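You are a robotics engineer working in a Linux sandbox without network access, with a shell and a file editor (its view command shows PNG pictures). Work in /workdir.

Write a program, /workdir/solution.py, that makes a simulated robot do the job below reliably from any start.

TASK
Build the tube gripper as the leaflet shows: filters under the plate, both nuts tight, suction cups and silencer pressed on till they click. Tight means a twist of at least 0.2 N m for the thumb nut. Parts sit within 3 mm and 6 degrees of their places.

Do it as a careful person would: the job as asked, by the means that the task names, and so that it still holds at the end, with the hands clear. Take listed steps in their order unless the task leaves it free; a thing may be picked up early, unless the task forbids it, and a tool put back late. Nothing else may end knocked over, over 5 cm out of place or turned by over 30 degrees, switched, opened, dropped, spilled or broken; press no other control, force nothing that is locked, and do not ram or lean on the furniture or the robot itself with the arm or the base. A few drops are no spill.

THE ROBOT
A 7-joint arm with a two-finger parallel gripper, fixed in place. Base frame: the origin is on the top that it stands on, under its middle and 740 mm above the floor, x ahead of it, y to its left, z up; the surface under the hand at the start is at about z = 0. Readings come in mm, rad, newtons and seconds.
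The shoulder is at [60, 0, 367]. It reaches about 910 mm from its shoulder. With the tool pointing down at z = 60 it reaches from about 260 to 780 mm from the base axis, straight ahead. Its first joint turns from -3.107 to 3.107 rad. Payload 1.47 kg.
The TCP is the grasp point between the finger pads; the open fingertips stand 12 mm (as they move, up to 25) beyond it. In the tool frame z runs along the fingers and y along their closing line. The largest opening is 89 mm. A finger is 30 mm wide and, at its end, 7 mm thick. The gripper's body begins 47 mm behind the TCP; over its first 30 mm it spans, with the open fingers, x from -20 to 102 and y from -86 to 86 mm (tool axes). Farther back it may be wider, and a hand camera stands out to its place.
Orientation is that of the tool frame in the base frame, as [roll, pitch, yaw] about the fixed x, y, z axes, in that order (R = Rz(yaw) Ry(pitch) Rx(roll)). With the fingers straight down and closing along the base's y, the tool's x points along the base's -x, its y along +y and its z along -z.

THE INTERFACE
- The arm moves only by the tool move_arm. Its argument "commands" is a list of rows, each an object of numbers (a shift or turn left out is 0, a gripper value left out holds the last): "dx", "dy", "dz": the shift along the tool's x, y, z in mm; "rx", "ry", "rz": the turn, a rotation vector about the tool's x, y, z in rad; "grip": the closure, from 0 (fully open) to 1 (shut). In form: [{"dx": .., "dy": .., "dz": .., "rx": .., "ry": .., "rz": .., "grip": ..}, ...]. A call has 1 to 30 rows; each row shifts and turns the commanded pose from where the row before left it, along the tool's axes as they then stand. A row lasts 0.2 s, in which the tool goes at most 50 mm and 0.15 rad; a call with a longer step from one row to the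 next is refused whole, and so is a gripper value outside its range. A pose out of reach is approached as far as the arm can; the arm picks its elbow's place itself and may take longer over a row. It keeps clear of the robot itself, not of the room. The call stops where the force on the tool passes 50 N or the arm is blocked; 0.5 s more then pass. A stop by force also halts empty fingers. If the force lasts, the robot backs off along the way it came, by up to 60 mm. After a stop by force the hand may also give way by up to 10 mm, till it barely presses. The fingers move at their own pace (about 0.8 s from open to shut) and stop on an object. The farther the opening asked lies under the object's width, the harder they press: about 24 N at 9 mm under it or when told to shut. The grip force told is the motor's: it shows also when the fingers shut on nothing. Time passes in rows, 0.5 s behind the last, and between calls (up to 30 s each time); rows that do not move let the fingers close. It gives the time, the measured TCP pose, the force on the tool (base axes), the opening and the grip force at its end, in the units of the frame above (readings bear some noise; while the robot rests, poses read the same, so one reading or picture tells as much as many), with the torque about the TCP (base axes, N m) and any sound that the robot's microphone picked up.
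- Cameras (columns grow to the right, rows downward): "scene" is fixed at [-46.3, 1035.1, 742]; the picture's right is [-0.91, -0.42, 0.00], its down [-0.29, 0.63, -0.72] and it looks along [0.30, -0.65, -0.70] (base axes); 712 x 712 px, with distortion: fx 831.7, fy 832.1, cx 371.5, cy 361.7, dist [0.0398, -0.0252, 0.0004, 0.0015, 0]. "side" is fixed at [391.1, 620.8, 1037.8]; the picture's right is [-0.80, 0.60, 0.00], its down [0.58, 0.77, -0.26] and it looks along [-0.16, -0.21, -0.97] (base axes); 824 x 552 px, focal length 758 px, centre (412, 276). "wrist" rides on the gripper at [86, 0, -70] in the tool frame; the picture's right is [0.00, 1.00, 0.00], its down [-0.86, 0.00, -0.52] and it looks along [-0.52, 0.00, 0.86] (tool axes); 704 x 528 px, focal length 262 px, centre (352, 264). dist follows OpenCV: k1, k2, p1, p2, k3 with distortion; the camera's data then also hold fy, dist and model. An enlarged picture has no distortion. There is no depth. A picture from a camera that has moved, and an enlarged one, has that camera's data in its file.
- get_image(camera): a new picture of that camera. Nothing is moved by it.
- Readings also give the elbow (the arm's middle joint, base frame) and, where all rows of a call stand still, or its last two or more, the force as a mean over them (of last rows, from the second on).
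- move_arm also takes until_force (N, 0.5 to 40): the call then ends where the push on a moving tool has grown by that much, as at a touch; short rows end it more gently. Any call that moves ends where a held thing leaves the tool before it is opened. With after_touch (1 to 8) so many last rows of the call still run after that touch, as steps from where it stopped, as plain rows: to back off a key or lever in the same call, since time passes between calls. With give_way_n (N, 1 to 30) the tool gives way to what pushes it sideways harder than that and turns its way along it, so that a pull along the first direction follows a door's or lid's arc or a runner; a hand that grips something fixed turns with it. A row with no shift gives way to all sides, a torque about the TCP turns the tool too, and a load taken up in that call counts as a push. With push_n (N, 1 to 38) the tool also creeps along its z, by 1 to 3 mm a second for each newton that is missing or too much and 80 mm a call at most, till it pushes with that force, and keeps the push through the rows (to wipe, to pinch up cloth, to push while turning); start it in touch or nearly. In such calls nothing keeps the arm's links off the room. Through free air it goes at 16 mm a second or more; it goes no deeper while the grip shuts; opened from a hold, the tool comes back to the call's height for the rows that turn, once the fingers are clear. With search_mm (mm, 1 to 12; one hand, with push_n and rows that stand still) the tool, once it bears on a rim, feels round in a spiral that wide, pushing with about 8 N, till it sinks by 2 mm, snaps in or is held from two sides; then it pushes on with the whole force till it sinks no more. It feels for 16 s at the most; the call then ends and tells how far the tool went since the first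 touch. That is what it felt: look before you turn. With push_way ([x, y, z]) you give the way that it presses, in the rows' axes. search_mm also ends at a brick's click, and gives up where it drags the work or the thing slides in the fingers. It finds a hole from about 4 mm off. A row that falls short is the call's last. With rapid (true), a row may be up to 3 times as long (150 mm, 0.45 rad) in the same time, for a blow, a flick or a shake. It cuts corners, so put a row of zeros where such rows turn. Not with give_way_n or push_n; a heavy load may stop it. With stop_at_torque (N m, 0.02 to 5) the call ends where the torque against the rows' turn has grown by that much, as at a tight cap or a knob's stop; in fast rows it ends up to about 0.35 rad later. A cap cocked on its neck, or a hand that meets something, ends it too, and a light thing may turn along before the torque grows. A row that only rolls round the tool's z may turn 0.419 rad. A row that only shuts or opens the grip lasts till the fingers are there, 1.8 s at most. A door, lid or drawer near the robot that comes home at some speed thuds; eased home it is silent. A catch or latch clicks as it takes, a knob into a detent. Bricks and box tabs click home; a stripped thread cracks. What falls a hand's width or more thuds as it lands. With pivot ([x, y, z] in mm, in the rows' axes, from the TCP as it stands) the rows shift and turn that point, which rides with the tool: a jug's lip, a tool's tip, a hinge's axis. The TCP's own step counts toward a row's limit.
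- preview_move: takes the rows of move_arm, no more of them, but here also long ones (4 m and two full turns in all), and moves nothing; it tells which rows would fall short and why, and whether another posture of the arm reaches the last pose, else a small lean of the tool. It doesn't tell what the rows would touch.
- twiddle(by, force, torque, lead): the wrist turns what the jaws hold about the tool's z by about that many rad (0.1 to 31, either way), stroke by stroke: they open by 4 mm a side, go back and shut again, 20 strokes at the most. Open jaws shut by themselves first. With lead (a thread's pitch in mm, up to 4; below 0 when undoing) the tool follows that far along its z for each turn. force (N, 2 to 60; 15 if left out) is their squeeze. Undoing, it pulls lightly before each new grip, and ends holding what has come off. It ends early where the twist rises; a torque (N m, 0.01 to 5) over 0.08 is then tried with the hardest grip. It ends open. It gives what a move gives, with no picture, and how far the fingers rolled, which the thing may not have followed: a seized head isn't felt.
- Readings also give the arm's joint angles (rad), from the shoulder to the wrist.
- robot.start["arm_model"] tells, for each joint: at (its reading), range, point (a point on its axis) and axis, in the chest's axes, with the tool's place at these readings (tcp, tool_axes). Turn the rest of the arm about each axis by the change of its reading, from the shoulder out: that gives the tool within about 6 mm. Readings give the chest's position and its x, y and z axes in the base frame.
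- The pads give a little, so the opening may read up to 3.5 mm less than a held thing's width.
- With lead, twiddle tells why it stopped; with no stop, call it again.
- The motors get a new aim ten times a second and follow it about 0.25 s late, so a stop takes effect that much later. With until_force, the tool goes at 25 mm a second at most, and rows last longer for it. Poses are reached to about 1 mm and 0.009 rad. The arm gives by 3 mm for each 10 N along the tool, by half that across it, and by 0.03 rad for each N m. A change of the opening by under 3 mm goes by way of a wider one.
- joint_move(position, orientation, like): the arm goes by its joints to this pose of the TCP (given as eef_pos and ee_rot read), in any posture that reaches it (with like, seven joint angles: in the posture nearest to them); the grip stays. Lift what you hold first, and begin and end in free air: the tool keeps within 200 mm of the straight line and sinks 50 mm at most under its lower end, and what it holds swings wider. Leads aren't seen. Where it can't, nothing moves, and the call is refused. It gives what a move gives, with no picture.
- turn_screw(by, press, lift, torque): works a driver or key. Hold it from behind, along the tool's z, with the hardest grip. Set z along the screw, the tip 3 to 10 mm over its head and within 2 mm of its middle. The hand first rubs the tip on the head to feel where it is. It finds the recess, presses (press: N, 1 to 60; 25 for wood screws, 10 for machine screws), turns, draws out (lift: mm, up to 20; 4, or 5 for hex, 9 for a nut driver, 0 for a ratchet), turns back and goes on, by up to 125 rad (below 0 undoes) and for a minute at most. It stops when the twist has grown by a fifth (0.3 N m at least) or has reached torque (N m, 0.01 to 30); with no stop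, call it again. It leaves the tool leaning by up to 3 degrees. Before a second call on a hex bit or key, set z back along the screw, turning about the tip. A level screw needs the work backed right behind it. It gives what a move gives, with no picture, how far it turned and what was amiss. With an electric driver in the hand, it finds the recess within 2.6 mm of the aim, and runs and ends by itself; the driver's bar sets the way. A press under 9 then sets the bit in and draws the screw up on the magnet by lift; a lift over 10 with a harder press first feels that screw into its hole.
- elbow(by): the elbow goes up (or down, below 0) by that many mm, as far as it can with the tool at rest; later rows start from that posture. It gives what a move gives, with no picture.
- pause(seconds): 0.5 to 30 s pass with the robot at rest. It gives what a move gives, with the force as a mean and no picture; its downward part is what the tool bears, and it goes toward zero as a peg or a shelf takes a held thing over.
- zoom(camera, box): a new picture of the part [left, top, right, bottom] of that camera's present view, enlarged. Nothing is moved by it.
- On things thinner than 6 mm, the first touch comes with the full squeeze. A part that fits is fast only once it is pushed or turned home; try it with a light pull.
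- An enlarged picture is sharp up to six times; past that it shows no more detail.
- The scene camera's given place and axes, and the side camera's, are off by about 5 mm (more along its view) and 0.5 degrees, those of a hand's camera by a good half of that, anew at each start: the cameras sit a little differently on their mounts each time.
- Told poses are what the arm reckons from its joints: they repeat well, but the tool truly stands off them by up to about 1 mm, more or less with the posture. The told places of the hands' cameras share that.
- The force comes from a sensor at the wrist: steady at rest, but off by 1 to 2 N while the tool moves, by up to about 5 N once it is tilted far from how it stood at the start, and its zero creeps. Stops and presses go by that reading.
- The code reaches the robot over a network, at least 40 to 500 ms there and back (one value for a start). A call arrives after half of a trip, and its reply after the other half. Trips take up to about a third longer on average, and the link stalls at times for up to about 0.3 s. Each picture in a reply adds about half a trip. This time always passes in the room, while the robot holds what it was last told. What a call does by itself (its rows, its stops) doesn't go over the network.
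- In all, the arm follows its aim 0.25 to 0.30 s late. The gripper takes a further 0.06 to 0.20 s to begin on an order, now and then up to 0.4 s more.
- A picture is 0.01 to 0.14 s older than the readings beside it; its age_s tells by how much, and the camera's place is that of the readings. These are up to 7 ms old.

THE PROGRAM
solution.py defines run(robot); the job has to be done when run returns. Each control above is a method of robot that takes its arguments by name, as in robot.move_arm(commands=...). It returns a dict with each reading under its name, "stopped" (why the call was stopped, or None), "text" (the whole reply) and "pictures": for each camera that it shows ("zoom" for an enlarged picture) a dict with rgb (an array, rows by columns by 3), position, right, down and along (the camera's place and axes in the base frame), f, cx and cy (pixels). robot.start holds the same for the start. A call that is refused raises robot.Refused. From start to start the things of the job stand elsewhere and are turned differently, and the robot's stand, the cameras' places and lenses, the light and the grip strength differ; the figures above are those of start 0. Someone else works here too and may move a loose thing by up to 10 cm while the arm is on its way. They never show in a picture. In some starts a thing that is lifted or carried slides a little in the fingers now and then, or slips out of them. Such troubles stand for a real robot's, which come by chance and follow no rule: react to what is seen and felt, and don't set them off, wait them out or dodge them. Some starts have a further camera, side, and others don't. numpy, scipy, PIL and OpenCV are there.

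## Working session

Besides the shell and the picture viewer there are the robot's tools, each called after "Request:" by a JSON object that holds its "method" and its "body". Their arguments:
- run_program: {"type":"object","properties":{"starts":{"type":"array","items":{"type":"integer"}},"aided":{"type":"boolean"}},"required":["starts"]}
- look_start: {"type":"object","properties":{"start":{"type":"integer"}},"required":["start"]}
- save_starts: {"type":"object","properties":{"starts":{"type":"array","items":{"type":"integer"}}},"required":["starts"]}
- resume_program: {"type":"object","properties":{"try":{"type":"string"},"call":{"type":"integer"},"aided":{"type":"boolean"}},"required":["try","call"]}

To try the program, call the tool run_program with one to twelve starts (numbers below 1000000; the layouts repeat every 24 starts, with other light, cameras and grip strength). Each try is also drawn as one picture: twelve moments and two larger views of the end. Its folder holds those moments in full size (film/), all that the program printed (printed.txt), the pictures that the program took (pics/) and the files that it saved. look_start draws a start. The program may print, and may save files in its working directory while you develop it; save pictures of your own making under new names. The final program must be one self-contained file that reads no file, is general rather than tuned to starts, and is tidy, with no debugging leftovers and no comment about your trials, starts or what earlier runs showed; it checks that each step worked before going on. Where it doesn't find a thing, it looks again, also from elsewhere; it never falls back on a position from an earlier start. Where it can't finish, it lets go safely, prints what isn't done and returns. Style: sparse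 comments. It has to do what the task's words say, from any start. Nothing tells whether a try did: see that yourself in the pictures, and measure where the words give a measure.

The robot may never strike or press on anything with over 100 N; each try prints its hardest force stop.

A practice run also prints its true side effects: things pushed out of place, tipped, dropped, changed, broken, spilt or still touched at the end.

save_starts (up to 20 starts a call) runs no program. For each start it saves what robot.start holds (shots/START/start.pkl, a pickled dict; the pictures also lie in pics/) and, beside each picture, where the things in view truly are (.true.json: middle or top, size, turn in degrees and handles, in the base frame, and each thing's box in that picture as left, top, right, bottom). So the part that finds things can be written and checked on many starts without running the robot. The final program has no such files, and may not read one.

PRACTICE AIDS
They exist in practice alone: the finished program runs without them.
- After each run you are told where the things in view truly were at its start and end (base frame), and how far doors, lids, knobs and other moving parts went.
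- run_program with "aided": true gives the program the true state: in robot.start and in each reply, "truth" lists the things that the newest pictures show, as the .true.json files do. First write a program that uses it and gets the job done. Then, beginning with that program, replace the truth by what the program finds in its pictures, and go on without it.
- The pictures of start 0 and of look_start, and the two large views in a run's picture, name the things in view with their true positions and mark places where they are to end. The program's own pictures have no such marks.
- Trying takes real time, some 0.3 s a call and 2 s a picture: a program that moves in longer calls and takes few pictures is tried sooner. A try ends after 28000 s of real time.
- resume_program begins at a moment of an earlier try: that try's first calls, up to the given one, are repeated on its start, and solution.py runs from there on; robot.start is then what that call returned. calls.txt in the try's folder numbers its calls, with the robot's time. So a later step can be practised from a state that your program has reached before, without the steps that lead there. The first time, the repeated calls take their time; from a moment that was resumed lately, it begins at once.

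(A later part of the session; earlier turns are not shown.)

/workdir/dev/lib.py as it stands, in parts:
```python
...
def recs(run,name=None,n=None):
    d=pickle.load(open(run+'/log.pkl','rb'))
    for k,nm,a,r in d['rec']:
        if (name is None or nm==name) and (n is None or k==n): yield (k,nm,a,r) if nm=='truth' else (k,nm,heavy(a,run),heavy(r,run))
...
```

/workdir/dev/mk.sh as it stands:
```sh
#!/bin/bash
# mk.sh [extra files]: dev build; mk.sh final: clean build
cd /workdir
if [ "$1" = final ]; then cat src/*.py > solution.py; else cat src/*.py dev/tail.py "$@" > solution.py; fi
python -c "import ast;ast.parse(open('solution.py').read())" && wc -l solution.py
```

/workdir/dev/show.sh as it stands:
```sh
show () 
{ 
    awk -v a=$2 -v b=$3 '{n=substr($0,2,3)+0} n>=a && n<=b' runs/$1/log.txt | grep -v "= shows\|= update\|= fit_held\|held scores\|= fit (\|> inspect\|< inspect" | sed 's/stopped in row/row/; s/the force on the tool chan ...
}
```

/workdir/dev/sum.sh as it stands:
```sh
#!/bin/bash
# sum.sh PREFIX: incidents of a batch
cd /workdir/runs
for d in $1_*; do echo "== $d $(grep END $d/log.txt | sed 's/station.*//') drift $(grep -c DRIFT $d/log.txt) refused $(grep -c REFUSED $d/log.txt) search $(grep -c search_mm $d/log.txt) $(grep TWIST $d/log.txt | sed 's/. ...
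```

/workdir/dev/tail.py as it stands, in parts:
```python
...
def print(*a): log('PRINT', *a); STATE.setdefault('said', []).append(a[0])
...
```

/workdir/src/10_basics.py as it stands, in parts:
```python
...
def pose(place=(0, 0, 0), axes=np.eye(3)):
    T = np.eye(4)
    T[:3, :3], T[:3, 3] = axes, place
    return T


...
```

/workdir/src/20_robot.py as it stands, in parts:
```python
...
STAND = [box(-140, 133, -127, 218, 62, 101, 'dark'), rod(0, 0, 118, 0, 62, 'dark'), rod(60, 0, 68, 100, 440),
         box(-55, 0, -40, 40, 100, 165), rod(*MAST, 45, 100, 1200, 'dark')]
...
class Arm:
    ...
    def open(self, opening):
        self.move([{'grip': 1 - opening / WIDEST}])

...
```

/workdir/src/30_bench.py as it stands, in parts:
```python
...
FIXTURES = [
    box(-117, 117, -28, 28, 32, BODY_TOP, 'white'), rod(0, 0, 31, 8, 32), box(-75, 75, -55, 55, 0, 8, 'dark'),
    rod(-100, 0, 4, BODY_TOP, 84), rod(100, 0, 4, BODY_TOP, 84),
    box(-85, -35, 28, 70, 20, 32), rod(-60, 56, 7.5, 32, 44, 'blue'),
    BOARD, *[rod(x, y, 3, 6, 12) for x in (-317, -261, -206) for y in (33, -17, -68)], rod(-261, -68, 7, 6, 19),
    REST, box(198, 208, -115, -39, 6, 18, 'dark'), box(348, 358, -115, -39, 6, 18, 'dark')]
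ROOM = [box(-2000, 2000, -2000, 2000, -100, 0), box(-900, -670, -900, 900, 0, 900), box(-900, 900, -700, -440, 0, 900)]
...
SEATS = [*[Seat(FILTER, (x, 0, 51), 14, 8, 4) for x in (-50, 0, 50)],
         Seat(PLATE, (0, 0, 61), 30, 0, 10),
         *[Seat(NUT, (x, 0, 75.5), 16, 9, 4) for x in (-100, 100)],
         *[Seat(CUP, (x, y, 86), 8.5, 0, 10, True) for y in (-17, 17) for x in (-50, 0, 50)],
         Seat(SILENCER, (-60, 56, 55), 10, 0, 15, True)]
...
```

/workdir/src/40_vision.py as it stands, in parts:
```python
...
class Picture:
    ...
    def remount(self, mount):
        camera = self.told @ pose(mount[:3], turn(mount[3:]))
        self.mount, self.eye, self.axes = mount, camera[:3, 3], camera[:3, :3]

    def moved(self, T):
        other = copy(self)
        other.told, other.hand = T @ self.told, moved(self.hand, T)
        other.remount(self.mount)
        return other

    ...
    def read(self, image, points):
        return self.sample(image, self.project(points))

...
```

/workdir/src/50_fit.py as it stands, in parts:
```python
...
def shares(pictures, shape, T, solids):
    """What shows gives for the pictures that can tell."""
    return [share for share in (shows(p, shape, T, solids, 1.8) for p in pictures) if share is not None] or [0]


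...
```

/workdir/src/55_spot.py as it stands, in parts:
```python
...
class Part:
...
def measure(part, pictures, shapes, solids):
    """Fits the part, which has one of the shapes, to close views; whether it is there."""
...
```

```bash
cd /workdir; source dev/show.sh; show 032_start67 24 60 170 | grep -v "loose <\|= grasp" | head -24; echo; show 032_start70 236 270 170 | grep -v "loose <\|= grasp" | head -24; grep -n "shows" runs/032_start67/log.txt | sed -n 1,6p | cut -c1-150;  grep "shows" runs/032_start70/log.txt | awk '{n=substr($0,2,3)+0} n>=236 && n<=246' | cut -c1-150
```

```text
[ 27 48] > fill (<seat filter (-50, 0, 51)>)
[ 31 59] > pick (<filter [169.9 358.1 11.2]/0.0 q1.00>, [172.4 360.6 36.5]/170.0, 30)
[ 32 62] move_arm {} p [175.1, 415.5, 119.1] F [-0.1, -0.2, -0.4] w 29.5 
[ 35 67] move_arm {'until_force': 4} p [173.0, 360.5, 36.4] F [0.2, -0.2, -0.4] w 29.5 
[ 36 68] move_arm {} p [173.0, 360.5, 36.4] F [0.1, -0.4, -0.1] w 0.0 
[ 36 68] ! pick Trouble('the filter was missed')
[ 36 68] PRINT Trying again: the filter was missed.
[ 36 68] > recover ()
[ 37 69] move_arm {} p [173.0, 360.5, 36.4] F [0.0, -0.5, -0.1] w 36.0 
[ 38 72] move_arm {'until_force': 15} p [178.6, 366.4, 80.6] F [-0.2, -0.4, -0.6] w 36.0 
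[ 38 72] > look_round ([178.6 366.4 80.6])
[ 39 73] move_arm {} p [178.6, 366.6, 80.5] F [0.0, -0.2, -0.6] w 88.8 
[ 49 90] > pick (<filter [227.2 347.7 11.2]/179.1 q1.00>, [230.5 347.4 36.5]/170.4, 30)
[ 50 93] move_arm {} p [183.3, 386.3, 107.9] F [0.4, -0.2, -0.3] w 30.5 
[ 55 101] move_arm {'until_force': 4} p [230.9, 347.7, 36.4] F [0.0, -0.3, 0.2] w 30.5 
[ 56 102] move_arm {} p [230.9, 347.8, 36.5] F [-0.2, 0.0, 0.0] w 16.1 
[ 57 104] move_arm {'until_force': 12} p [238.3, 346.6, 80.8] F [0.0, -0.1, -0.3] w 16.1 
[ 57 104] > insert (<seat filter (-50, 0, 51)>)

[236 478] move_arm {} p [533.8, -102.3, 141.1] F [0.1, -0.4, -0.2] w 88.8 
[240 485] > pick (<thumb nut [612.9 18.2 7.7]/0.0 q1.00>, [612.9 18.2 28.6]/180.0, 41.60)
[244 497] move_arm {'until_force': 4} p [612.9, 18.5, 28.5] F [-0.1, -0.4, 0.3] w 42.0 
[245 498] move_arm {} p [612.8, 18.6, 28.7] F [-0.1, -0.2, 0.1] w 0.0 
[245 498] ! pick Trouble('the thumb nut was missed')
[245 498] PRINT Trying again: the thumb nut was missed.
[245 498] > recover ()
[246 500] move_arm {} p [612.8, 18.6, 28.7] F [-0.2, -0.2, 0.4] w 36.0 
[247 503] move_arm {'until_force': 15} p [612.6, 17.8, 73.8] F [0.0, -0.5, -0.2] w 36.0 
[247 503] > look_round ([612.6 17.8 73.8])
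[248 505] move_arm {} p [612.8, 18.3, 73.6] F [-0.3, -0.3, 0.1] w 88.8 
[261 527] > pick (<thumb nut [564.6 61.4 7.5]/0.0 q1.00>, [564.6 61.4 28.3]/180.0, 41.60)
[265 538] move_arm {'until_force': 4} p [564.7, 61.4, 28.4] F [0.0, -0.6, 0.0] w 42.0 
[266 540] move_arm {} p [564.4, 61.4, 28.5] F [0.2, -0.4, 0.3] w 27.2 
[267 542] move_arm {'until_force': 12} p [564.2, 61.7, 72.5] F [0.0, -0.2, -0.3] w 27.2 
[267 542] > insert (<seat thumb nut (100, 0, 75.5)>)
8:[ 31    59]     = shows (pic29, filter, [169.9 358.1  11.2]/0.2, list65) -> 1.00 
9:[ 31    59]     = shows (pic31, filter, [169.9 358.1  11.2]/0.2, list65) -> 1.00 
16:[ 34    64]     = shows (pic34, filter, [169.9 358.1  11.2]/0.0, list65, 2.20) -> 1.00 
30:[ 49    90]     = shows (pic47, filter, [227.2 347.7  11.2]/179.1, list65) -> 1.00 
31:[ 49    90]     = shows (pic49, filter, [227.2 347.7  11.2]/179.1, list65) -> 1.00 
38:[ 54    98]     = shows (pic54, filter, [227.2 347.7  11.2]/179.1, list65, 2.20) -> 1.00 
[240   485]     = shows (pic238, thumb nut, [612.9  18.2   7.7]/0.4, list64) -> 1.00 
[240   485]     = shows (pic240, thumb nut, [612.9  18.2   7.7]/0.4, list64) -> 0.93 
[243   494]     = shows (pic243, thumb nut, [612.9  18.2   7.7]/0.0, list64, 2.20) -> 0.99 
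```

```bash
cd /workdir; dev/mk.sh; python - <<'E'
exec(open('/workdir/dev/lib.py').read())
# an empty plate seat must not pass
for run in sorted(glob.glob('runs/032_*'))[:8]:
    k,nm,a,r=next(recs(run,'calibrate')); pics,st=a[0],r[0]
    for p in pics: p.remount(r[1])
    solids=STAND+moved(FIXTURES+ROOM,st); out=[]
    for seat in (SEATS[0],SEATS[3]):
        home=st@pose(seat.place); part=Part(seat.shape,home)
        out+=[np.round(shares(pics,seat.shape,home,solids),2),measure(part,pics[:2],[seat.shape],solids),(part.place-home[:3,3]).round()]
    print(run[-2:],*out)
E
```

```text
1688 solution.py
60 [0. 0. 0. 0.] False [0. 0. 0.] [0.22 0.44 0.39 0.42] False [0. 0. 0.]
61 [0. 0. 0. 0.] False [0. 0. 0.] [0.11 0.41 0.11 0.43] False [0. 0. 0.]
62 [0. 0. 0. 0.] False [0. 0. 0.] [0.18 0.41 0.2  0.12] False [0. 0. 0.]
63 [0. 0. 0. 0.] False [0. 0. 0.] [0.45 0.38 0.4  0.42] False [0. 0. 0.]
64 [0. 0. 0. 0.] False [0. 0. 0.] [0.45 0.4  0.04 0.4 ] False [0. 0. 0.]
65 [0. 0. 0. 0.] False [0. 0. 0.] [0.46 0.4  0.26 0.  ] False [0. 0. 0.]
66 [0. 0. 0. 0.] False [0. 0. 0.] [0.57 0.61 0.41 0.36] False [0. 0. 0.]
67 [0. 0. 0. 0.] False [0. 0. 0.] [0.48 0.56 0.49 0.41] False [0. 0. 0.]
```

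Request:
{"method": "run_program", "body": {"starts": [72,73,74,75,76,77,78,79,80,81,82,83]}}

```text
start 72: the program ran to its end; ended at 1056 s after 523 calls; force stops 0; side effects: none; picture: runs/033_start72/film.png
truly, at the start (base frame, mm): bronze filter middle [434.0, 477.0, 11.0], turned 5.0 degrees; bronze filter middle [191.0, 399.0, 11.0], turned 109.0 degrees; bronze filter middle [312.0, 585.0, 11.0], turned 30.0 degrees; cup plate middle [185.0, 590.0, 14.0], turned -67.0 degrees; thumb nut middle [473.0, 164.0, 8.0], turned -17.0 degrees; thumb nut middle [450.0, 98.0, 8.0], turned 109.0 degrees; suction cup middle [406.0, 333.0, 13.0], turned -175.0 degrees; suction cup middle [352.0, 387.0, 21.0], turned -61.0 degrees; suction cup middle [443.0, 251.0, 13.0], turned -7.0 degrees; suction cup middle [342.0, 186.0, 19.0], turned 83.0 degrees; suction cup middle [375.0, 503.0, 13.0], turned 122.0 degrees; suction cup middle [205.0, 245.0, 13.0], turned -19.0 degrees; silencer middle [371.0, 286.0, 21.0], turned 35.0 degrees; taped parcel middle [625.0, -30.0, 28.0], turned -88.0 degrees; leaflet middle [615.0, 374.0, 133.0], turned -87.0 degrees
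truly, at the end (base frame, mm): bronze filter middle [305.0, 350.0, 51.0], turned 4.0 degrees; bronze filter middle [304.0, 450.0, 51.0], turned 87.0 degrees; bronze filter middle [305.0, 399.0, 51.0], turned 34.0 degrees; cup plate middle [305.0, 400.0, 68.0], turned -90.0 degrees; thumb nut middle [305.0, 300.0, 75.0], turned -40.0 degrees; thumb nut middle [305.0, 500.0, 75.0], turned 83.0 degrees; suction cup middle [288.0, 350.0, 86.0], turned 155.0 degrees; suction cup middle [288.0, 450.0, 86.0], turned 104.0 degrees; suction cup middle [322.0, 400.0, 86.0], turned 38.0 degrees; suction cup middle [288.0, 400.0, 86.0], turned 82.0 degrees; suction cup middle [322.0, 350.0, 86.0], turned 152.0 degrees; suction cup middle [322.0, 450.0, 86.0], turned 56.0 degrees; silencer middle [249.0, 340.0, 55.0], turned 35.0 degrees; leaflet middle [615.0, 374.0, 133.0], turned -87.0 degrees
The tube gripper is built. retries 1

start 73: the program ran to its end; ended at 1043 s after 549 calls; force stops 0; side effects: none; picture: runs/033_start73/film.png
truly, at the start (base frame, mm): bronze filter middle [434.0, 436.0, 11.0], turned 144.0 degrees; bronze filter middle [280.0, 502.0, 11.0], turned 71.0 degrees; bronze filter middle [315.0, 485.0, 11.0], turned 0.0 degrees; cup plate middle [316.0, 673.0, 23.0], turned -62.0 degrees; thumb nut middle [392.0, 390.0, 8.0], turned -13.0 degrees; thumb nut middle [403.0, 11.0, 14.0], turned -9.0 degrees; suction cup middle [468.0, 301.0, 13.0], turned -106.0 degrees; suction cup middle [487.0, 155.0, 13.0], turned 95.0 degrees; suction cup middle [454.0, -6.0, 13.0], turned 55.0 degrees; suction cup middle [193.0, 333.0, 13.0], turned -139.0 degrees; suction cup middle [370.0, 267.0, 13.0], turned -152.0 degrees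; suction cup middle [367.0, 128.0, 19.0], turned -56.0 degrees; silencer middle [317.0, 133.0, 27.0], turned 106.0 degrees; leaflet middle [641.0, 359.0, 133.0], turned -90.0 degrees
truly, at the end (base frame, mm): bronze filter middle [305.0, 401.0, 51.0], turned 136.0 degrees; bronze filter middle [304.0, 350.0, 51.0], turned 76.0 degrees; bronze filter middle [305.0, 300.0, 51.0], turned 5.0 degrees; cup plate middle [305.0, 350.0, 68.0], turned 90.0 degrees; thumb nut middle [305.0, 450.0, 75.0], turned -35.0 degrees; thumb nut middle [305.0, 250.0, 75.0], turned -25.0 degrees; suction cup middle [322.0, 350.0, 86.0], turned -136.0 degrees; suction cup middle [322.0, 400.0, 86.0], turned 110.0 degrees; suction cup middle [322.0, 300.0, 86.0], turned 85.0 degrees; suction cup middle [288.0, 400.0, 86.0], turned -64.0 degrees; suction cup middle [288.0, 350.0, 86.0], turned -150.0 degrees; suction cup middle [288.0, 300.0, 86.0], turned -116.0 degrees; silencer middle [249.0, 290.0, 55.0], turned 76.0 degrees; leaflet middle [641.0, 359.0, 133.0], turned -90.0 degrees
The tube gripper is built. retries 2

start 74: the program ran to its end; ended at 998 s after 491 calls; force stops 0; side effects: none; picture: runs/033_start74/film.png
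truly, at the start (base frame, mm): bronze filter middle [120.0, 476.0, 11.0], turned 31.0 degrees; bronze filter middle [330.0, 557.0, 11.0], turned -10.0 degrees; bronze filter middle [400.0, 517.0, 11.0], turned -149.0 degrees; cup plate middle [354.0, 732.0, 28.0], turned 165.0 degrees; thumb nut middle [480.0, 496.0, 8.0], turned 180.0 degrees; thumb nut middle [306.0, 183.0, 14.0], turned 93.0 degrees; suction cup middle [399.0, 380.0, 13.0], turned 57.0 degrees; suction cup middle [468.0, 0.0, 13.0], turned 133.0 degrees; suction cup middle [458.0, 208.0, 13.0], turned 73.0 degrees; suction cup middle [425.0, 69.0, 13.0], turned -167.0 degrees; suction cup middle [399.0, 281.0, 13.0], turned -122.0 degrees; suction cup middle [515.0, 169.0, 13.0], turned 42.0 degrees; silencer middle [89.0, 362.0, 21.0], turned -138.0 degrees
truly, at the end (base frame, mm): bronze filter middle [305.0, 451.0, 51.0], turned 26.0 degrees; bronze filter middle [305.0, 351.0, 51.0], turned -13.0 degrees; bronze filter middle [305.0, 400.0, 51.0], turned -151.0 degrees; cup plate middle [306.0, 401.0, 68.0], turned 90.0 degrees; thumb nut middle [305.0, 500.0, 75.0], turned 165.0 degrees; thumb nut middle [305.0, 300.0, 75.0], turned 73.0 degrees; suction cup middle [289.0, 451.0, 86.0], turned 73.0 degrees; suction cup middle [323.0, 451.0, 86.0], turned 163.0 degrees; suction cup middle [323.0, 351.0, 86.0], turned 118.0 degrees; suction cup middle [289.0, 351.0, 86.0], turned 133.0 degrees; suction cup middle [289.0, 401.0, 86.0], turned -151.0 degrees; suction cup middle [323.0, 401.0, 86.0], turned 58.0 degrees; silencer middle [249.0, 340.0, 55.0], turned -154.0 degrees; leaflet middle [623.0, 412.0, 133.0], turned -89.0 degrees
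The tube gripper is built. retries 0

start 75: the program ran to its end; ended at 836 s after 529 calls; force stops 0; side effects: none; picture: runs/033_start75/film.png
truly, at the start (base frame, mm): bronze filter middle [541.0, 47.0, 11.0], turned -20.0 degrees; bronze filter middle [711.0, 285.0, 11.0], turned -91.0 degrees; bronze filter middle [532.0, -128.0, 11.0], turned 132.0 degrees; cup plate middle [600.0, 337.0, 14.0], turned 39.0 degrees; thumb nut middle [215.0, -197.0, 14.0], turned -30.0 degrees; thumb nut middle [302.0, 10.0, 8.0], turned 4.0 degrees; suction cup middle [205.0, -6.0, 13.0], turned 34.0 degrees; suction cup middle [182.0, -321.0, 13.0], turned 154.0 degrees; suction cup middle [460.0, -49.0, 21.0], turned -83.0 degrees; suction cup middle [347.0, 73.0, 13.0], turned 158.0 degrees; suction cup middle [315.0, -195.0, 19.0], turned 102.0 degrees; suction cup middle [528.0, -35.0, 13.0], turned 174.0 degrees; silencer middle [449.0, -197.0, 21.0], turned 133.0 degrees
truly, at the end (base frame, mm): bronze filter middle [393.0, -39.0, 51.0], turned -18.0 degrees; bronze filter middle [464.0, 32.0, 51.0], turned -167.0 degrees; bronze filter middle [429.0, -4.0, 51.0], turned 129.0 degrees; cup plate middle [428.0, -3.0, 68.0], turned 45.0 degrees; thumb nut middle [357.0, -74.0, 75.0], turned -49.0 degrees; thumb nut middle [499.0, 67.0, 75.0], turned -28.0 degrees; suction cup middle [440.0, -15.0, 86.0], turned 5.0 degrees; suction cup middle [405.0, -50.0, 86.0], turned -161.0 degrees; suction cup middle [452.0, 45.0, 86.0], turned -83.0 degrees; suction cup middle [381.0, -26.0, 86.0], turned 98.0 degrees; suction cup middle [416.0, 10.0, 86.0], turned 73.0 degrees; suction cup middle [476.0, 21.0, 86.0], turned 173.0 degrees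; silencer middle [346.0, -6.0, 55.0], turned -153.0 degrees; leaflet middle [657.0, -218.0, 133.0], turned -134.0 degrees
The tube gripper is built. retries 0

start 76: the program ran to its end; ended at 1048 s after 525 calls; force stops 0; side effects: none; picture: runs/033_start76/film.png
truly, at the start (base frame, mm): bronze filter middle [325.0, 378.0, 11.0], turned -109.0 degrees; bronze filter middle [323.0, 164.0, 11.0], turned 148.0 degrees; bronze filter middle [373.0, 359.0, 11.0], turned 28.0 degrees; cup plate middle [84.0, 376.0, 31.0], turned 168.0 degrees; thumb nut middle [522.0, 300.0, 8.0], turned -100.0 degrees; thumb nut middle [625.0, 373.0, 8.0], turned 57.0 degrees; suction cup middle [413.0, 300.0, 21.0], turned -15.0 degrees; suction cup middle [372.0, 154.0, 13.0], turned -9.0 degrees; suction cup middle [543.0, 120.0, 13.0], turned 161.0 degrees; suction cup middle [588.0, 170.0, 13.0], turned -25.0 degrees; suction cup middle [710.0, 439.0, 13.0], turned 108.0 degrees; suction cup middle [475.0, 171.0, 13.0], turned -28.0 degrees; silencer middle [427.0, 353.0, 21.0], turned 149.0 degrees
truly, at the end (base frame, mm): bronze filter middle [450.0, 255.0, 51.0], turned -116.0 degrees; bronze filter middle [350.0, 254.0, 51.0], turned 147.0 degrees; bronze filter middle [399.0, 254.0, 51.0], turned 34.0 degrees; cup plate middle [399.0, 255.0, 68.0], turned 180.0 degrees; thumb nut middle [500.0, 255.0, 75.0], turned -119.0 degrees; thumb nut middle [300.0, 255.0, 75.0], turned -17.0 degrees; suction cup middle [349.0, 238.0, 86.0], turned -13.0 degrees; suction cup middle [349.0, 272.0, 86.0], turned -39.0 degrees; suction cup middle [399.0, 272.0, 86.0], turned 161.0 degrees; suction cup middle [449.0, 272.0, 86.0], turned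 6.0 degrees; suction cup middle [449.0, 238.0, 86.0], turned -42.0 degrees; suction cup middle [399.0, 238.0, 86.0], turned -28.0 degrees; silencer middle [460.0, 199.0, 55.0], turned 179.0 degrees; leaflet middle [382.0, 569.0, 133.0], turned -5.0 degrees
The tube gripper is built. retries 1

start 77: the program ran to its end; ended at 917 s after 503 calls; force stops 0; side effects: none; picture: runs/033_start77/film.png
truly, at the start (base frame, mm): bronze filter middle [699.0, -226.0, 11.0], turned 5.0 degrees; bronze filter middle [497.0, -460.0, 11.0], turned 156.0 degrees; bronze filter middle [405.0, -458.0, 11.0], turned 24.0 degrees; cup plate middle [628.0, -317.0, 18.0], turned -168.0 degrees; thumb nut middle [400.0, -224.0, 8.0], turned 115.0 degrees; thumb nut middle [-48.0, -447.0, 8.0], turned -27.0 degrees; suction cup middle [288.0, -418.0, 13.0], turned -81.0 degrees; suction cup middle [-20.0, -290.0, 19.0], turned -158.0 degrees; suction cup middle [185.0, -401.0, 13.0], turned -81.0 degrees; suction cup middle [193.0, -91.0, 13.0], turned -156.0 degrees; suction cup middle [364.0, -147.0, 13.0], turned 159.0 degrees; suction cup middle [45.0, -347.0, 19.0], turned -113.0 degrees; silencer middle [350.0, -409.0, 21.0], turned -64.0 degrees; leaflet middle [320.0, -613.0, 133.0], turned -173.0 degrees
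truly, at the end (base frame, mm): bronze filter middle [350.0, -306.0, 51.0], turned 8.0 degrees; bronze filter middle [250.0, -304.0, 51.0], turned 146.0 degrees; bronze filter middle [300.0, -306.0, 51.0], turned 25.0 degrees; cup plate middle [301.0, -305.0, 68.0], turned 180.0 degrees; thumb nut middle [400.0, -305.0, 75.0], turned 97.0 degrees; thumb nut middle [200.0, -305.0, 75.0], turned -45.0 degrees; suction cup middle [301.0, -322.0, 86.0], turned -82.0 degrees; suction cup middle [351.0, -288.0, 86.0], turned -159.0 degrees; suction cup middle [351.0, -322.0, 86.0], turned -52.0 degrees; suction cup middle [251.0, -288.0, 86.0], turned 128.0 degrees; suction cup middle [251.0, -322.0, 86.0], turned 128.0 degrees; suction cup middle [301.0, -288.0, 86.0], turned -99.0 degrees; silencer middle [240.0, -249.0, 55.0], turned -4.0 degrees; leaflet middle [320.0, -613.0, 133.0], turned -173.0 degrees
The tube gripper is built. retries 0

start 78: the program ran to its end; ended at 983 s after 545 calls; force stops 0; side effects: none; picture: runs/033_start78/film.png
truly, at the start (base frame, mm): bronze filter middle [312.0, 64.0, 11.0], turned -29.0 degrees; bronze filter middle [86.0, 451.0, 11.0], turned 3.0 degrees; bronze filter middle [334.0, 215.0, 11.0], turned 45.0 degrees; cup plate middle [101.0, 286.0, 18.0], turned -137.0 degrees; thumb nut middle [523.0, 424.0, 8.0], turned 65.0 degrees; thumb nut middle [414.0, 393.0, 8.0], turned -8.0 degrees; suction cup middle [346.0, 392.0, 13.0], turned -130.0 degrees; suction cup middle [747.0, 470.0, 13.0], turned -147.0 degrees; suction cup middle [568.0, 220.0, 13.0], turned 175.0 degrees; suction cup middle [761.0, 264.0, 19.0], turned 31.0 degrees; suction cup middle [587.0, 411.0, 11.0],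 turned -126.0 degrees; suction cup middle [725.0, 322.0, 19.0], turned -19.0 degrees; silencer middle [451.0, 194.0, 21.0], turned -155.0 degrees; leaflet middle [455.0, 604.0, 133.0], turned 0.0 degrees; taped parcel middle [20.0, 625.0, 35.0], turned -2.0 degrees
truly, at the end (base frame, mm): bronze filter middle [401.0, 304.0, 51.0], turned -29.0 degrees; bronze filter middle [500.0, 304.0, 51.0], turned 5.0 degrees; bronze filter middle [450.0, 305.0, 51.0], turned 46.0 degrees; cup plate middle [451.0, 305.0, 68.0], turned -180.0 degrees; thumb nut middle [550.0, 305.0, 75.0], turned 44.0 degrees; thumb nut middle [350.0, 305.0, 75.0], turned -25.0 degrees; suction cup middle [401.0, 288.0, 86.0], turned -161.0 degrees; suction cup middle [451.0, 322.0, 86.0], turned 109.0 degrees; suction cup middle [501.0, 322.0, 86.0], turned 160.0 degrees; suction cup middle [501.0, 288.0, 86.0], turned 76.0 degrees; suction cup middle [401.0, 322.0, 86.0], turned 51.0 degrees; suction cup middle [451.0, 288.0, 86.0], turned 56.0 degrees; silencer middle [510.0, 249.0, 55.0], turned 145.0 degrees; leaflet middle [455.0, 604.0, 133.0], turned 0.0 degrees
The tube gripper is built. retries 1

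start 79: the program ran to its end; ended at 1166 s after 664 calls; force stops 0; side effects: none; picture: runs/033_start79/film.png
truly, at the start (base frame, mm): bronze filter middle [596.0, -178.0, 11.0], turned 167.0 degrees; bronze filter middle [478.0, -109.0, 11.0], turned -177.0 degrees; bronze filter middle [606.0, -268.0, 11.0], turned -38.0 degrees; cup plate middle [567.0, -357.0, 28.0], turned -6.0 degrees; thumb nut middle [401.0, -100.0, 8.0], turned 173.0 degrees; thumb nut middle [132.0, -345.0, 14.0], turned 138.0 degrees; suction cup middle [528.0, -141.0, 13.0], turned -60.0 degrees; suction cup middle [361.0, -368.0, 13.0], turned 140.0 degrees; suction cup middle [186.0, -422.0, 13.0], turned -108.0 degrees; suction cup middle [49.0, -445.0, 13.0], turned 93.0 degrees; suction cup middle [95.0, -240.0, 19.0], turned 10.0 degrees; suction cup middle [403.0, -152.0, 13.0], turned -168.0 degrees; silencer middle [417.0, -341.0, 21.0], turned 103.0 degrees; leaflet middle [424.0, -571.0, 133.0], turned 177.0 degrees; taped parcel middle [-30.0, -575.0, 28.0], turned -178.0 degrees
truly, at the end (base frame, mm): bronze filter middle [450.0, -255.0, 51.0], turned -37.0 degrees; bronze filter middle [351.0, -255.0, 51.0], turned -175.0 degrees; bronze filter middle [400.0, -255.0, 51.0], turned -33.0 degrees; cup plate middle [400.0, -255.0, 68.0], turned 0.0 degrees; thumb nut middle [500.0, -255.0, 75.0], turned 154.0 degrees; thumb nut middle [300.0, -255.0, 75.0], turned 122.0 degrees; suction cup middle [350.0, -272.0, 86.0], turned -62.0 degrees; suction cup middle [450.0, -272.0, 86.0], turned 139.0 degrees; suction cup middle [400.0, -272.0, 86.0], turned -10.0 degrees; suction cup middle [350.0, -238.0, 86.0], turned 93.0 degrees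; suction cup middle [450.0, -238.0, 86.0], turned 10.0 degrees; suction cup middle [400.0, -238.0, 86.0], turned 72.0 degrees; silencer middle [340.0, -199.0, 55.0], turned 133.0 degrees; leaflet middle [424.0, -571.0, 133.0], turned 177.0 degrees; taped parcel middle [830.0, -575.0, 35.0], turned 178.0 degrees
The tube gripper is built. retries 3

start 80: the program ran to its end; ended at 821 s after 510 calls; force stops 0; side effects: none; picture: runs/033_start80/film.png
truly, at the start (base frame, mm): bronze filter middle [547.0, 490.0, 11.0], turned 33.0 degrees; bronze filter middle [573.0, 150.0, 11.0], turned -106.0 degrees; bronze filter middle [598.0, 113.0, 11.0], turned 54.0 degrees; cup plate middle [729.0, 396.0, 27.0], turned -113.0 degrees; thumb nut middle [308.0, 10.0, 14.0], turned 70.0 degrees; thumb nut middle [498.0, 32.0, 8.0], turned 27.0 degrees; suction cup middle [326.0, 81.0, 19.0], turned -39.0 degrees; suction cup middle [301.0, -102.0, 19.0], turned 151.0 degrees; suction cup middle [259.0, 232.0, 13.0], turned -121.0 degrees; suction cup middle [340.0, 281.0, 13.0], turned -50.0 degrees; suction cup middle [373.0, 221.0, 13.0], turned 171.0 degrees; suction cup middle [529.0, 101.0, 13.0], turned -176.0 degrees; silencer middle [230.0, 90.0, 21.0], turned -150.0 degrees
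truly, at the end (base frame, mm): bronze filter middle [498.0, 208.0, 51.0], turned 36.0 degrees; bronze filter middle [428.0, 138.0, 51.0], turned -107.0 degrees; bronze filter middle [463.0, 174.0, 51.0], turned 49.0 degrees; cup plate middle [464.0, 173.0, 68.0], turned -135.0 degrees; thumb nut middle [392.0, 102.0, 75.0], turned 51.0 degrees; thumb nut middle [534.0, 244.0, 75.0], turned 35.0 degrees; suction cup middle [476.0, 161.0, 86.0], turned -52.0 degrees; suction cup middle [416.0, 150.0, 86.0], turned 105.0 degrees; suction cup middle [487.0, 221.0, 86.0], turned -31.0 degrees; suction cup middle [451.0, 185.0, 86.0], turned -124.0 degrees; suction cup middle [440.0, 126.0, 86.0], turned 171.0 degrees; suction cup middle [511.0, 197.0, 86.0], turned -146.0 degrees; silencer middle [381.0, 170.0, 55.0], turned 150.0 degrees; leaflet middle [708.0, -42.0, 133.0], turned -135.0 degrees
The tube gripper is built. retries 0

start 81: the program ran to its end; ended at 884 s after 516 calls; force stops 0; side effects: none; picture: runs/033_start81/film.png
truly, at the start (base frame, mm): bronze filter middle [450.0, -171.0, 11.0], turned -85.0 degrees; bronze filter middle [321.0, 94.0, 11.0], turned -28.0 degrees; bronze filter middle [351.0, 284.0, 11.0], turned -29.0 degrees; cup plate middle [298.0, 216.0, 26.0], turned -155.0 degrees; thumb nut middle [601.0, 34.0, 8.0], turned 23.0 degrees; thumb nut middle [737.0, -103.0, 8.0], turned 179.0 degrees; suction cup middle [499.0, -338.0, 13.0], turned -42.0 degrees; suction cup middle [516.0, -216.0, 13.0], turned -42.0 degrees; suction cup middle [751.0, -257.0, 19.0], turned 173.0 degrees; suction cup middle [659.0, -83.0, 13.0], turned -128.0 degrees; suction cup middle [471.0, 13.0, 13.0], turned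 63.0 degrees; suction cup middle [652.0, -14.0, 13.0], turned 46.0 degrees; silencer middle [544.0, -272.0, 21.0], turned -15.0 degrees; leaflet middle [746.0, 93.0, 133.0], turned -44.0 degrees; taped parcel middle [456.0, 428.0, 35.0], turned -47.0 degrees
truly, at the end (base frame, mm): bronze filter middle [499.0, -68.0, 51.0], turned -64.0 degrees; bronze filter middle [535.0, -103.0, 51.0], turned -18.0 degrees; cup plate middle [533.0, -102.0, 68.0], turned 135.0 degrees; thumb nut middle [463.0, -32.0, 75.0], turned 3.0 degrees; thumb nut middle [605.0, -173.0, 75.0], turned 155.0 degrees; suction cup middle [545.0, -90.0, 86.0], turned -26.0 degrees; suction cup middle [510.0, -54.0, 86.0], turned -11.0 degrees; suction cup middle [581.0, -125.0, 86.0], turned -141.0 degrees; suction cup middle [557.0, -149.0, 86.0], turned -113.0 degrees; suction cup middle [521.0, -114.0, 86.0], turned 18.0 degrees; suction cup middle [486.0, -79.0, 86.0], turned -178.0 degrees; silencer middle [537.0, -185.0, 55.0], turned -29.0 degrees; leaflet middle [746.0, 93.0, 133.0], turned -44.0 degrees
The tube gripper is built. retries 0

start 82: the program ran to its end; ended at 947 s after 574 calls; force stops 0; side effects: none; picture: runs/033_start82/film.png
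truly, at the start (base frame, mm): bronze filter middle [367.0, -433.0, 11.0], turned -101.0 degrees; bronze filter middle [144.0, -622.0, 11.0], turned 119.0 degrees; bronze filter middle [538.0, -555.0, 11.0], turned -101.0 degrees; cup plate middle [448.0, -601.0, 14.0], turned -91.0 degrees; thumb nut middle [198.0, -396.0, 11.0], turned 45.0 degrees; thumb nut middle [-255.0, -249.0, 8.0], turned 173.0 degrees; suction cup middle [358.0, -380.0, 13.0], turned 139.0 degrees; suction cup middle [158.0, -212.0, 13.0], turned -57.0 degrees; suction cup middle [-132.0, -333.0, 13.0], turned 173.0 degrees; suction cup middle [279.0, -473.0, 13.0], turned 170.0 degrees; suction cup middle [-74.0, -410.0, 13.0], turned -46.0 degrees; suction cup middle [73.0, -508.0, 13.0], turned 100.0 degrees; silencer middle [1.0, -200.0, 21.0], turned 149.0 degrees
truly, at the end (base frame, mm): bronze filter middle [139.0, -428.0, 51.0], turned -101.0 degrees; bronze filter middle [103.0, -393.0, 51.0], turned 125.0 degrees; bronze filter middle [173.0, -463.0, 51.0], turned -71.0 degrees; cup plate middle [139.0, -428.0, 68.0], turned 135.0 degrees; thumb nut middle [209.0, -498.0, 75.0], turned 19.0 degrees; thumb nut middle [67.0, -357.0, 75.0], turned 155.0 degrees; suction cup middle [151.0, -416.0, 86.0], turned -55.0 degrees; suction cup middle [91.0, -405.0, 86.0], turned -89.0 degrees; suction cup middle [162.0, -476.0, 86.0], turned 173.0 degrees; suction cup middle [127.0, -440.0, 86.0], turned 156.0 degrees; suction cup middle [115.0, -381.0, 86.0], turned -91.0 degrees; suction cup middle [186.0, -452.0, 86.0], turned -147.0 degrees; silencer middle [135.0, -346.0, 55.0], turned 164.0 degrees; leaflet middle [-70.0, -662.0, 133.0], turned 139.0 degrees
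The tube gripper is built. retries 1

start 83: the program ran to its end; ended at 863 s after 516 calls; force stops 0; side effects: none; picture: runs/033_start83/film.png
truly, at the start (base frame, mm): bronze filter middle [119.0, 246.0, 11.0], turned 100.0 degrees; bronze filter middle [250.0, 234.0, 11.0], turned 49.0 degrees; bronze filter middle [396.0, 220.0, 11.0], turned -98.0 degrees; cup plate middle [27.0, 332.0, 24.0], turned 51.0 degrees; thumb nut middle [354.0, 169.0, 11.0], turned 67.0 degrees; thumb nut middle [565.0, 84.0, 8.0], turned -133.0 degrees; suction cup middle [417.0, -244.0, 13.0], turned -77.0 degrees; suction cup middle [403.0, -47.0, 19.0], turned 107.0 degrees; suction cup middle [433.0, 183.0, 13.0], turned -170.0 degrees; suction cup middle [589.0, -131.0, 19.0], turned -130.0 degrees; suction cup middle [682.0, -129.0, 13.0], turned 71.0 degrees; suction cup middle [621.0, -8.0, 13.0], turned 91.0 degrees; silencer middle [409.0, 147.0, 21.0], turned 57.0 degrees
truly, at the end (base frame, mm): bronze filter middle [322.0, 109.0, 51.0], turned -98.0 degrees; cup plate middle [321.0, 111.0, 68.0], turned -45.0 degrees; thumb nut middle [251.0, 180.0, 75.0], turned 154.0 degrees; thumb nut middle [392.0, 39.0, 75.0], turned -151.0 degrees; suction cup middle [274.0, 134.0, 86.0], turned 88.0 degrees; suction cup middle [333.0, 123.0, 86.0], turned 151.0 degrees; suction cup middle [344.0, 63.0, 86.0], turned 145.0 degrees; suction cup middle [309.0, 99.0, 86.0], turned -40.0 degrees; suction cup middle [298.0, 158.0, 86.0], turned -139.0 degrees; suction cup middle [369.0, 87.0, 86.0], turned 107.0 degrees; silencer middle [325.0, 28.0, 55.0], turned 72.0 degrees; leaflet middle [543.0, 329.0, 133.0], turned -47.0 degrees
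The tube gripper is built. retries 0
```

```bash
cd /workdir && dev/sum.sh 033 2>&1 | head -100; wc -l src/*.py; cat dev/mk.sh
```

```text
== 033_start72 [523  1056] END done 13 real 1121 cpu 50  drift 0 refused 0 search 0  0.44 grip 28.3  0.3 grip 27.9 
[ 39 87] the filter was missed.
== 033_start73 [549  1043] END done 13 real 1144 cpu 56  drift 0 refused 0 search 0  0.28 grip 23.3  0.36 grip 23.9 
[ 36 79] the filter has moved.
[125 243] the cup plate did not come along.
== 033_start74 [491   998] END done 13 real 1064 cpu 48  drift 0 refused 0 search 0  0.28 grip 28.5  0.28 grip 27.8 
== 033_start75 [521   836] END done 13 real 951 cpu 54  drift 0 refused 8 search 0  0.29 grip 26.6  0.28 grip 26.2 
== 033_start76 [524  1048] END done 13 real 1100 cpu 62  drift 0 refused 1 search 1  0.35 grip 28.0  0.3 grip 27.9 
[ 33 75] the filter has moved.
== 033_start77 [503   917] END done 13 real 1029 cpu 49  drift 33 refused 0 search 1  0.29 grip 24.3  0.28 grip 25.3 
== 033_start78 [545   983] END done 13 real 1098 cpu 54  drift 0 refused 0 search 0  0.31 grip 27.6  0.29 grip 27.5 
[112 198] the arm was stopped: the held thing left the tool
== 033_start79 [658  1166] END done 13 real 1289 cpu 76  drift 16 refused 6 search 2  0.29 grip 23.8  0.32 grip 24.4 
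[ 61 114] the filter did not come along.
[ 84 155] the arm was stopped: the held thing left the tool
[491 905] the arm was stopped: stopped in row 1: the held thing left the tool
== 033_start80 [510   821] END done 13 real 931 cpu 47  drift 0 refused 0 search 0  0.3 grip 22.7  0.36 grip 22.7 
== 033_start81 [516   884] END done 13 real 1010 cpu 57  drift 0 refused 0 search 2  0.37 grip 28.1  0.41 grip 27.9 
== 033_start82 [574   947] END done 13 real 1078 cpu 72  drift 4 refused 0 search 0  0.32 grip 27.4  0.37 grip 27.9 
[237 407] the thumb nut has moved.
== 033_start83 [516   863] END done 13 real 1003 cpu 52  drift 0 refused 0 search 0  0.28 grip 27.3  0.3 grip 27.8 
  189 src/10_basics.py
  175 src/20_robot.py
  123 src/30_bench.py
  132 src/40_vision.py
  226 src/50_fit.py
  104 src/55_spot.py
  194 src/57_plan.py
  445 src/60_job.py
 1588 total
#!/bin/bash
# mk.sh [extra files]: dev build; mk.sh final: clean build
cd /workdir
if [ "$1" = final ]; then cat src/*.py > solution.py; else cat src/*.py dev/tail.py "$@" > solution.py; fi
python -c "import ast;ast.parse(open('solution.py').read())" && wc -l solution.py
```

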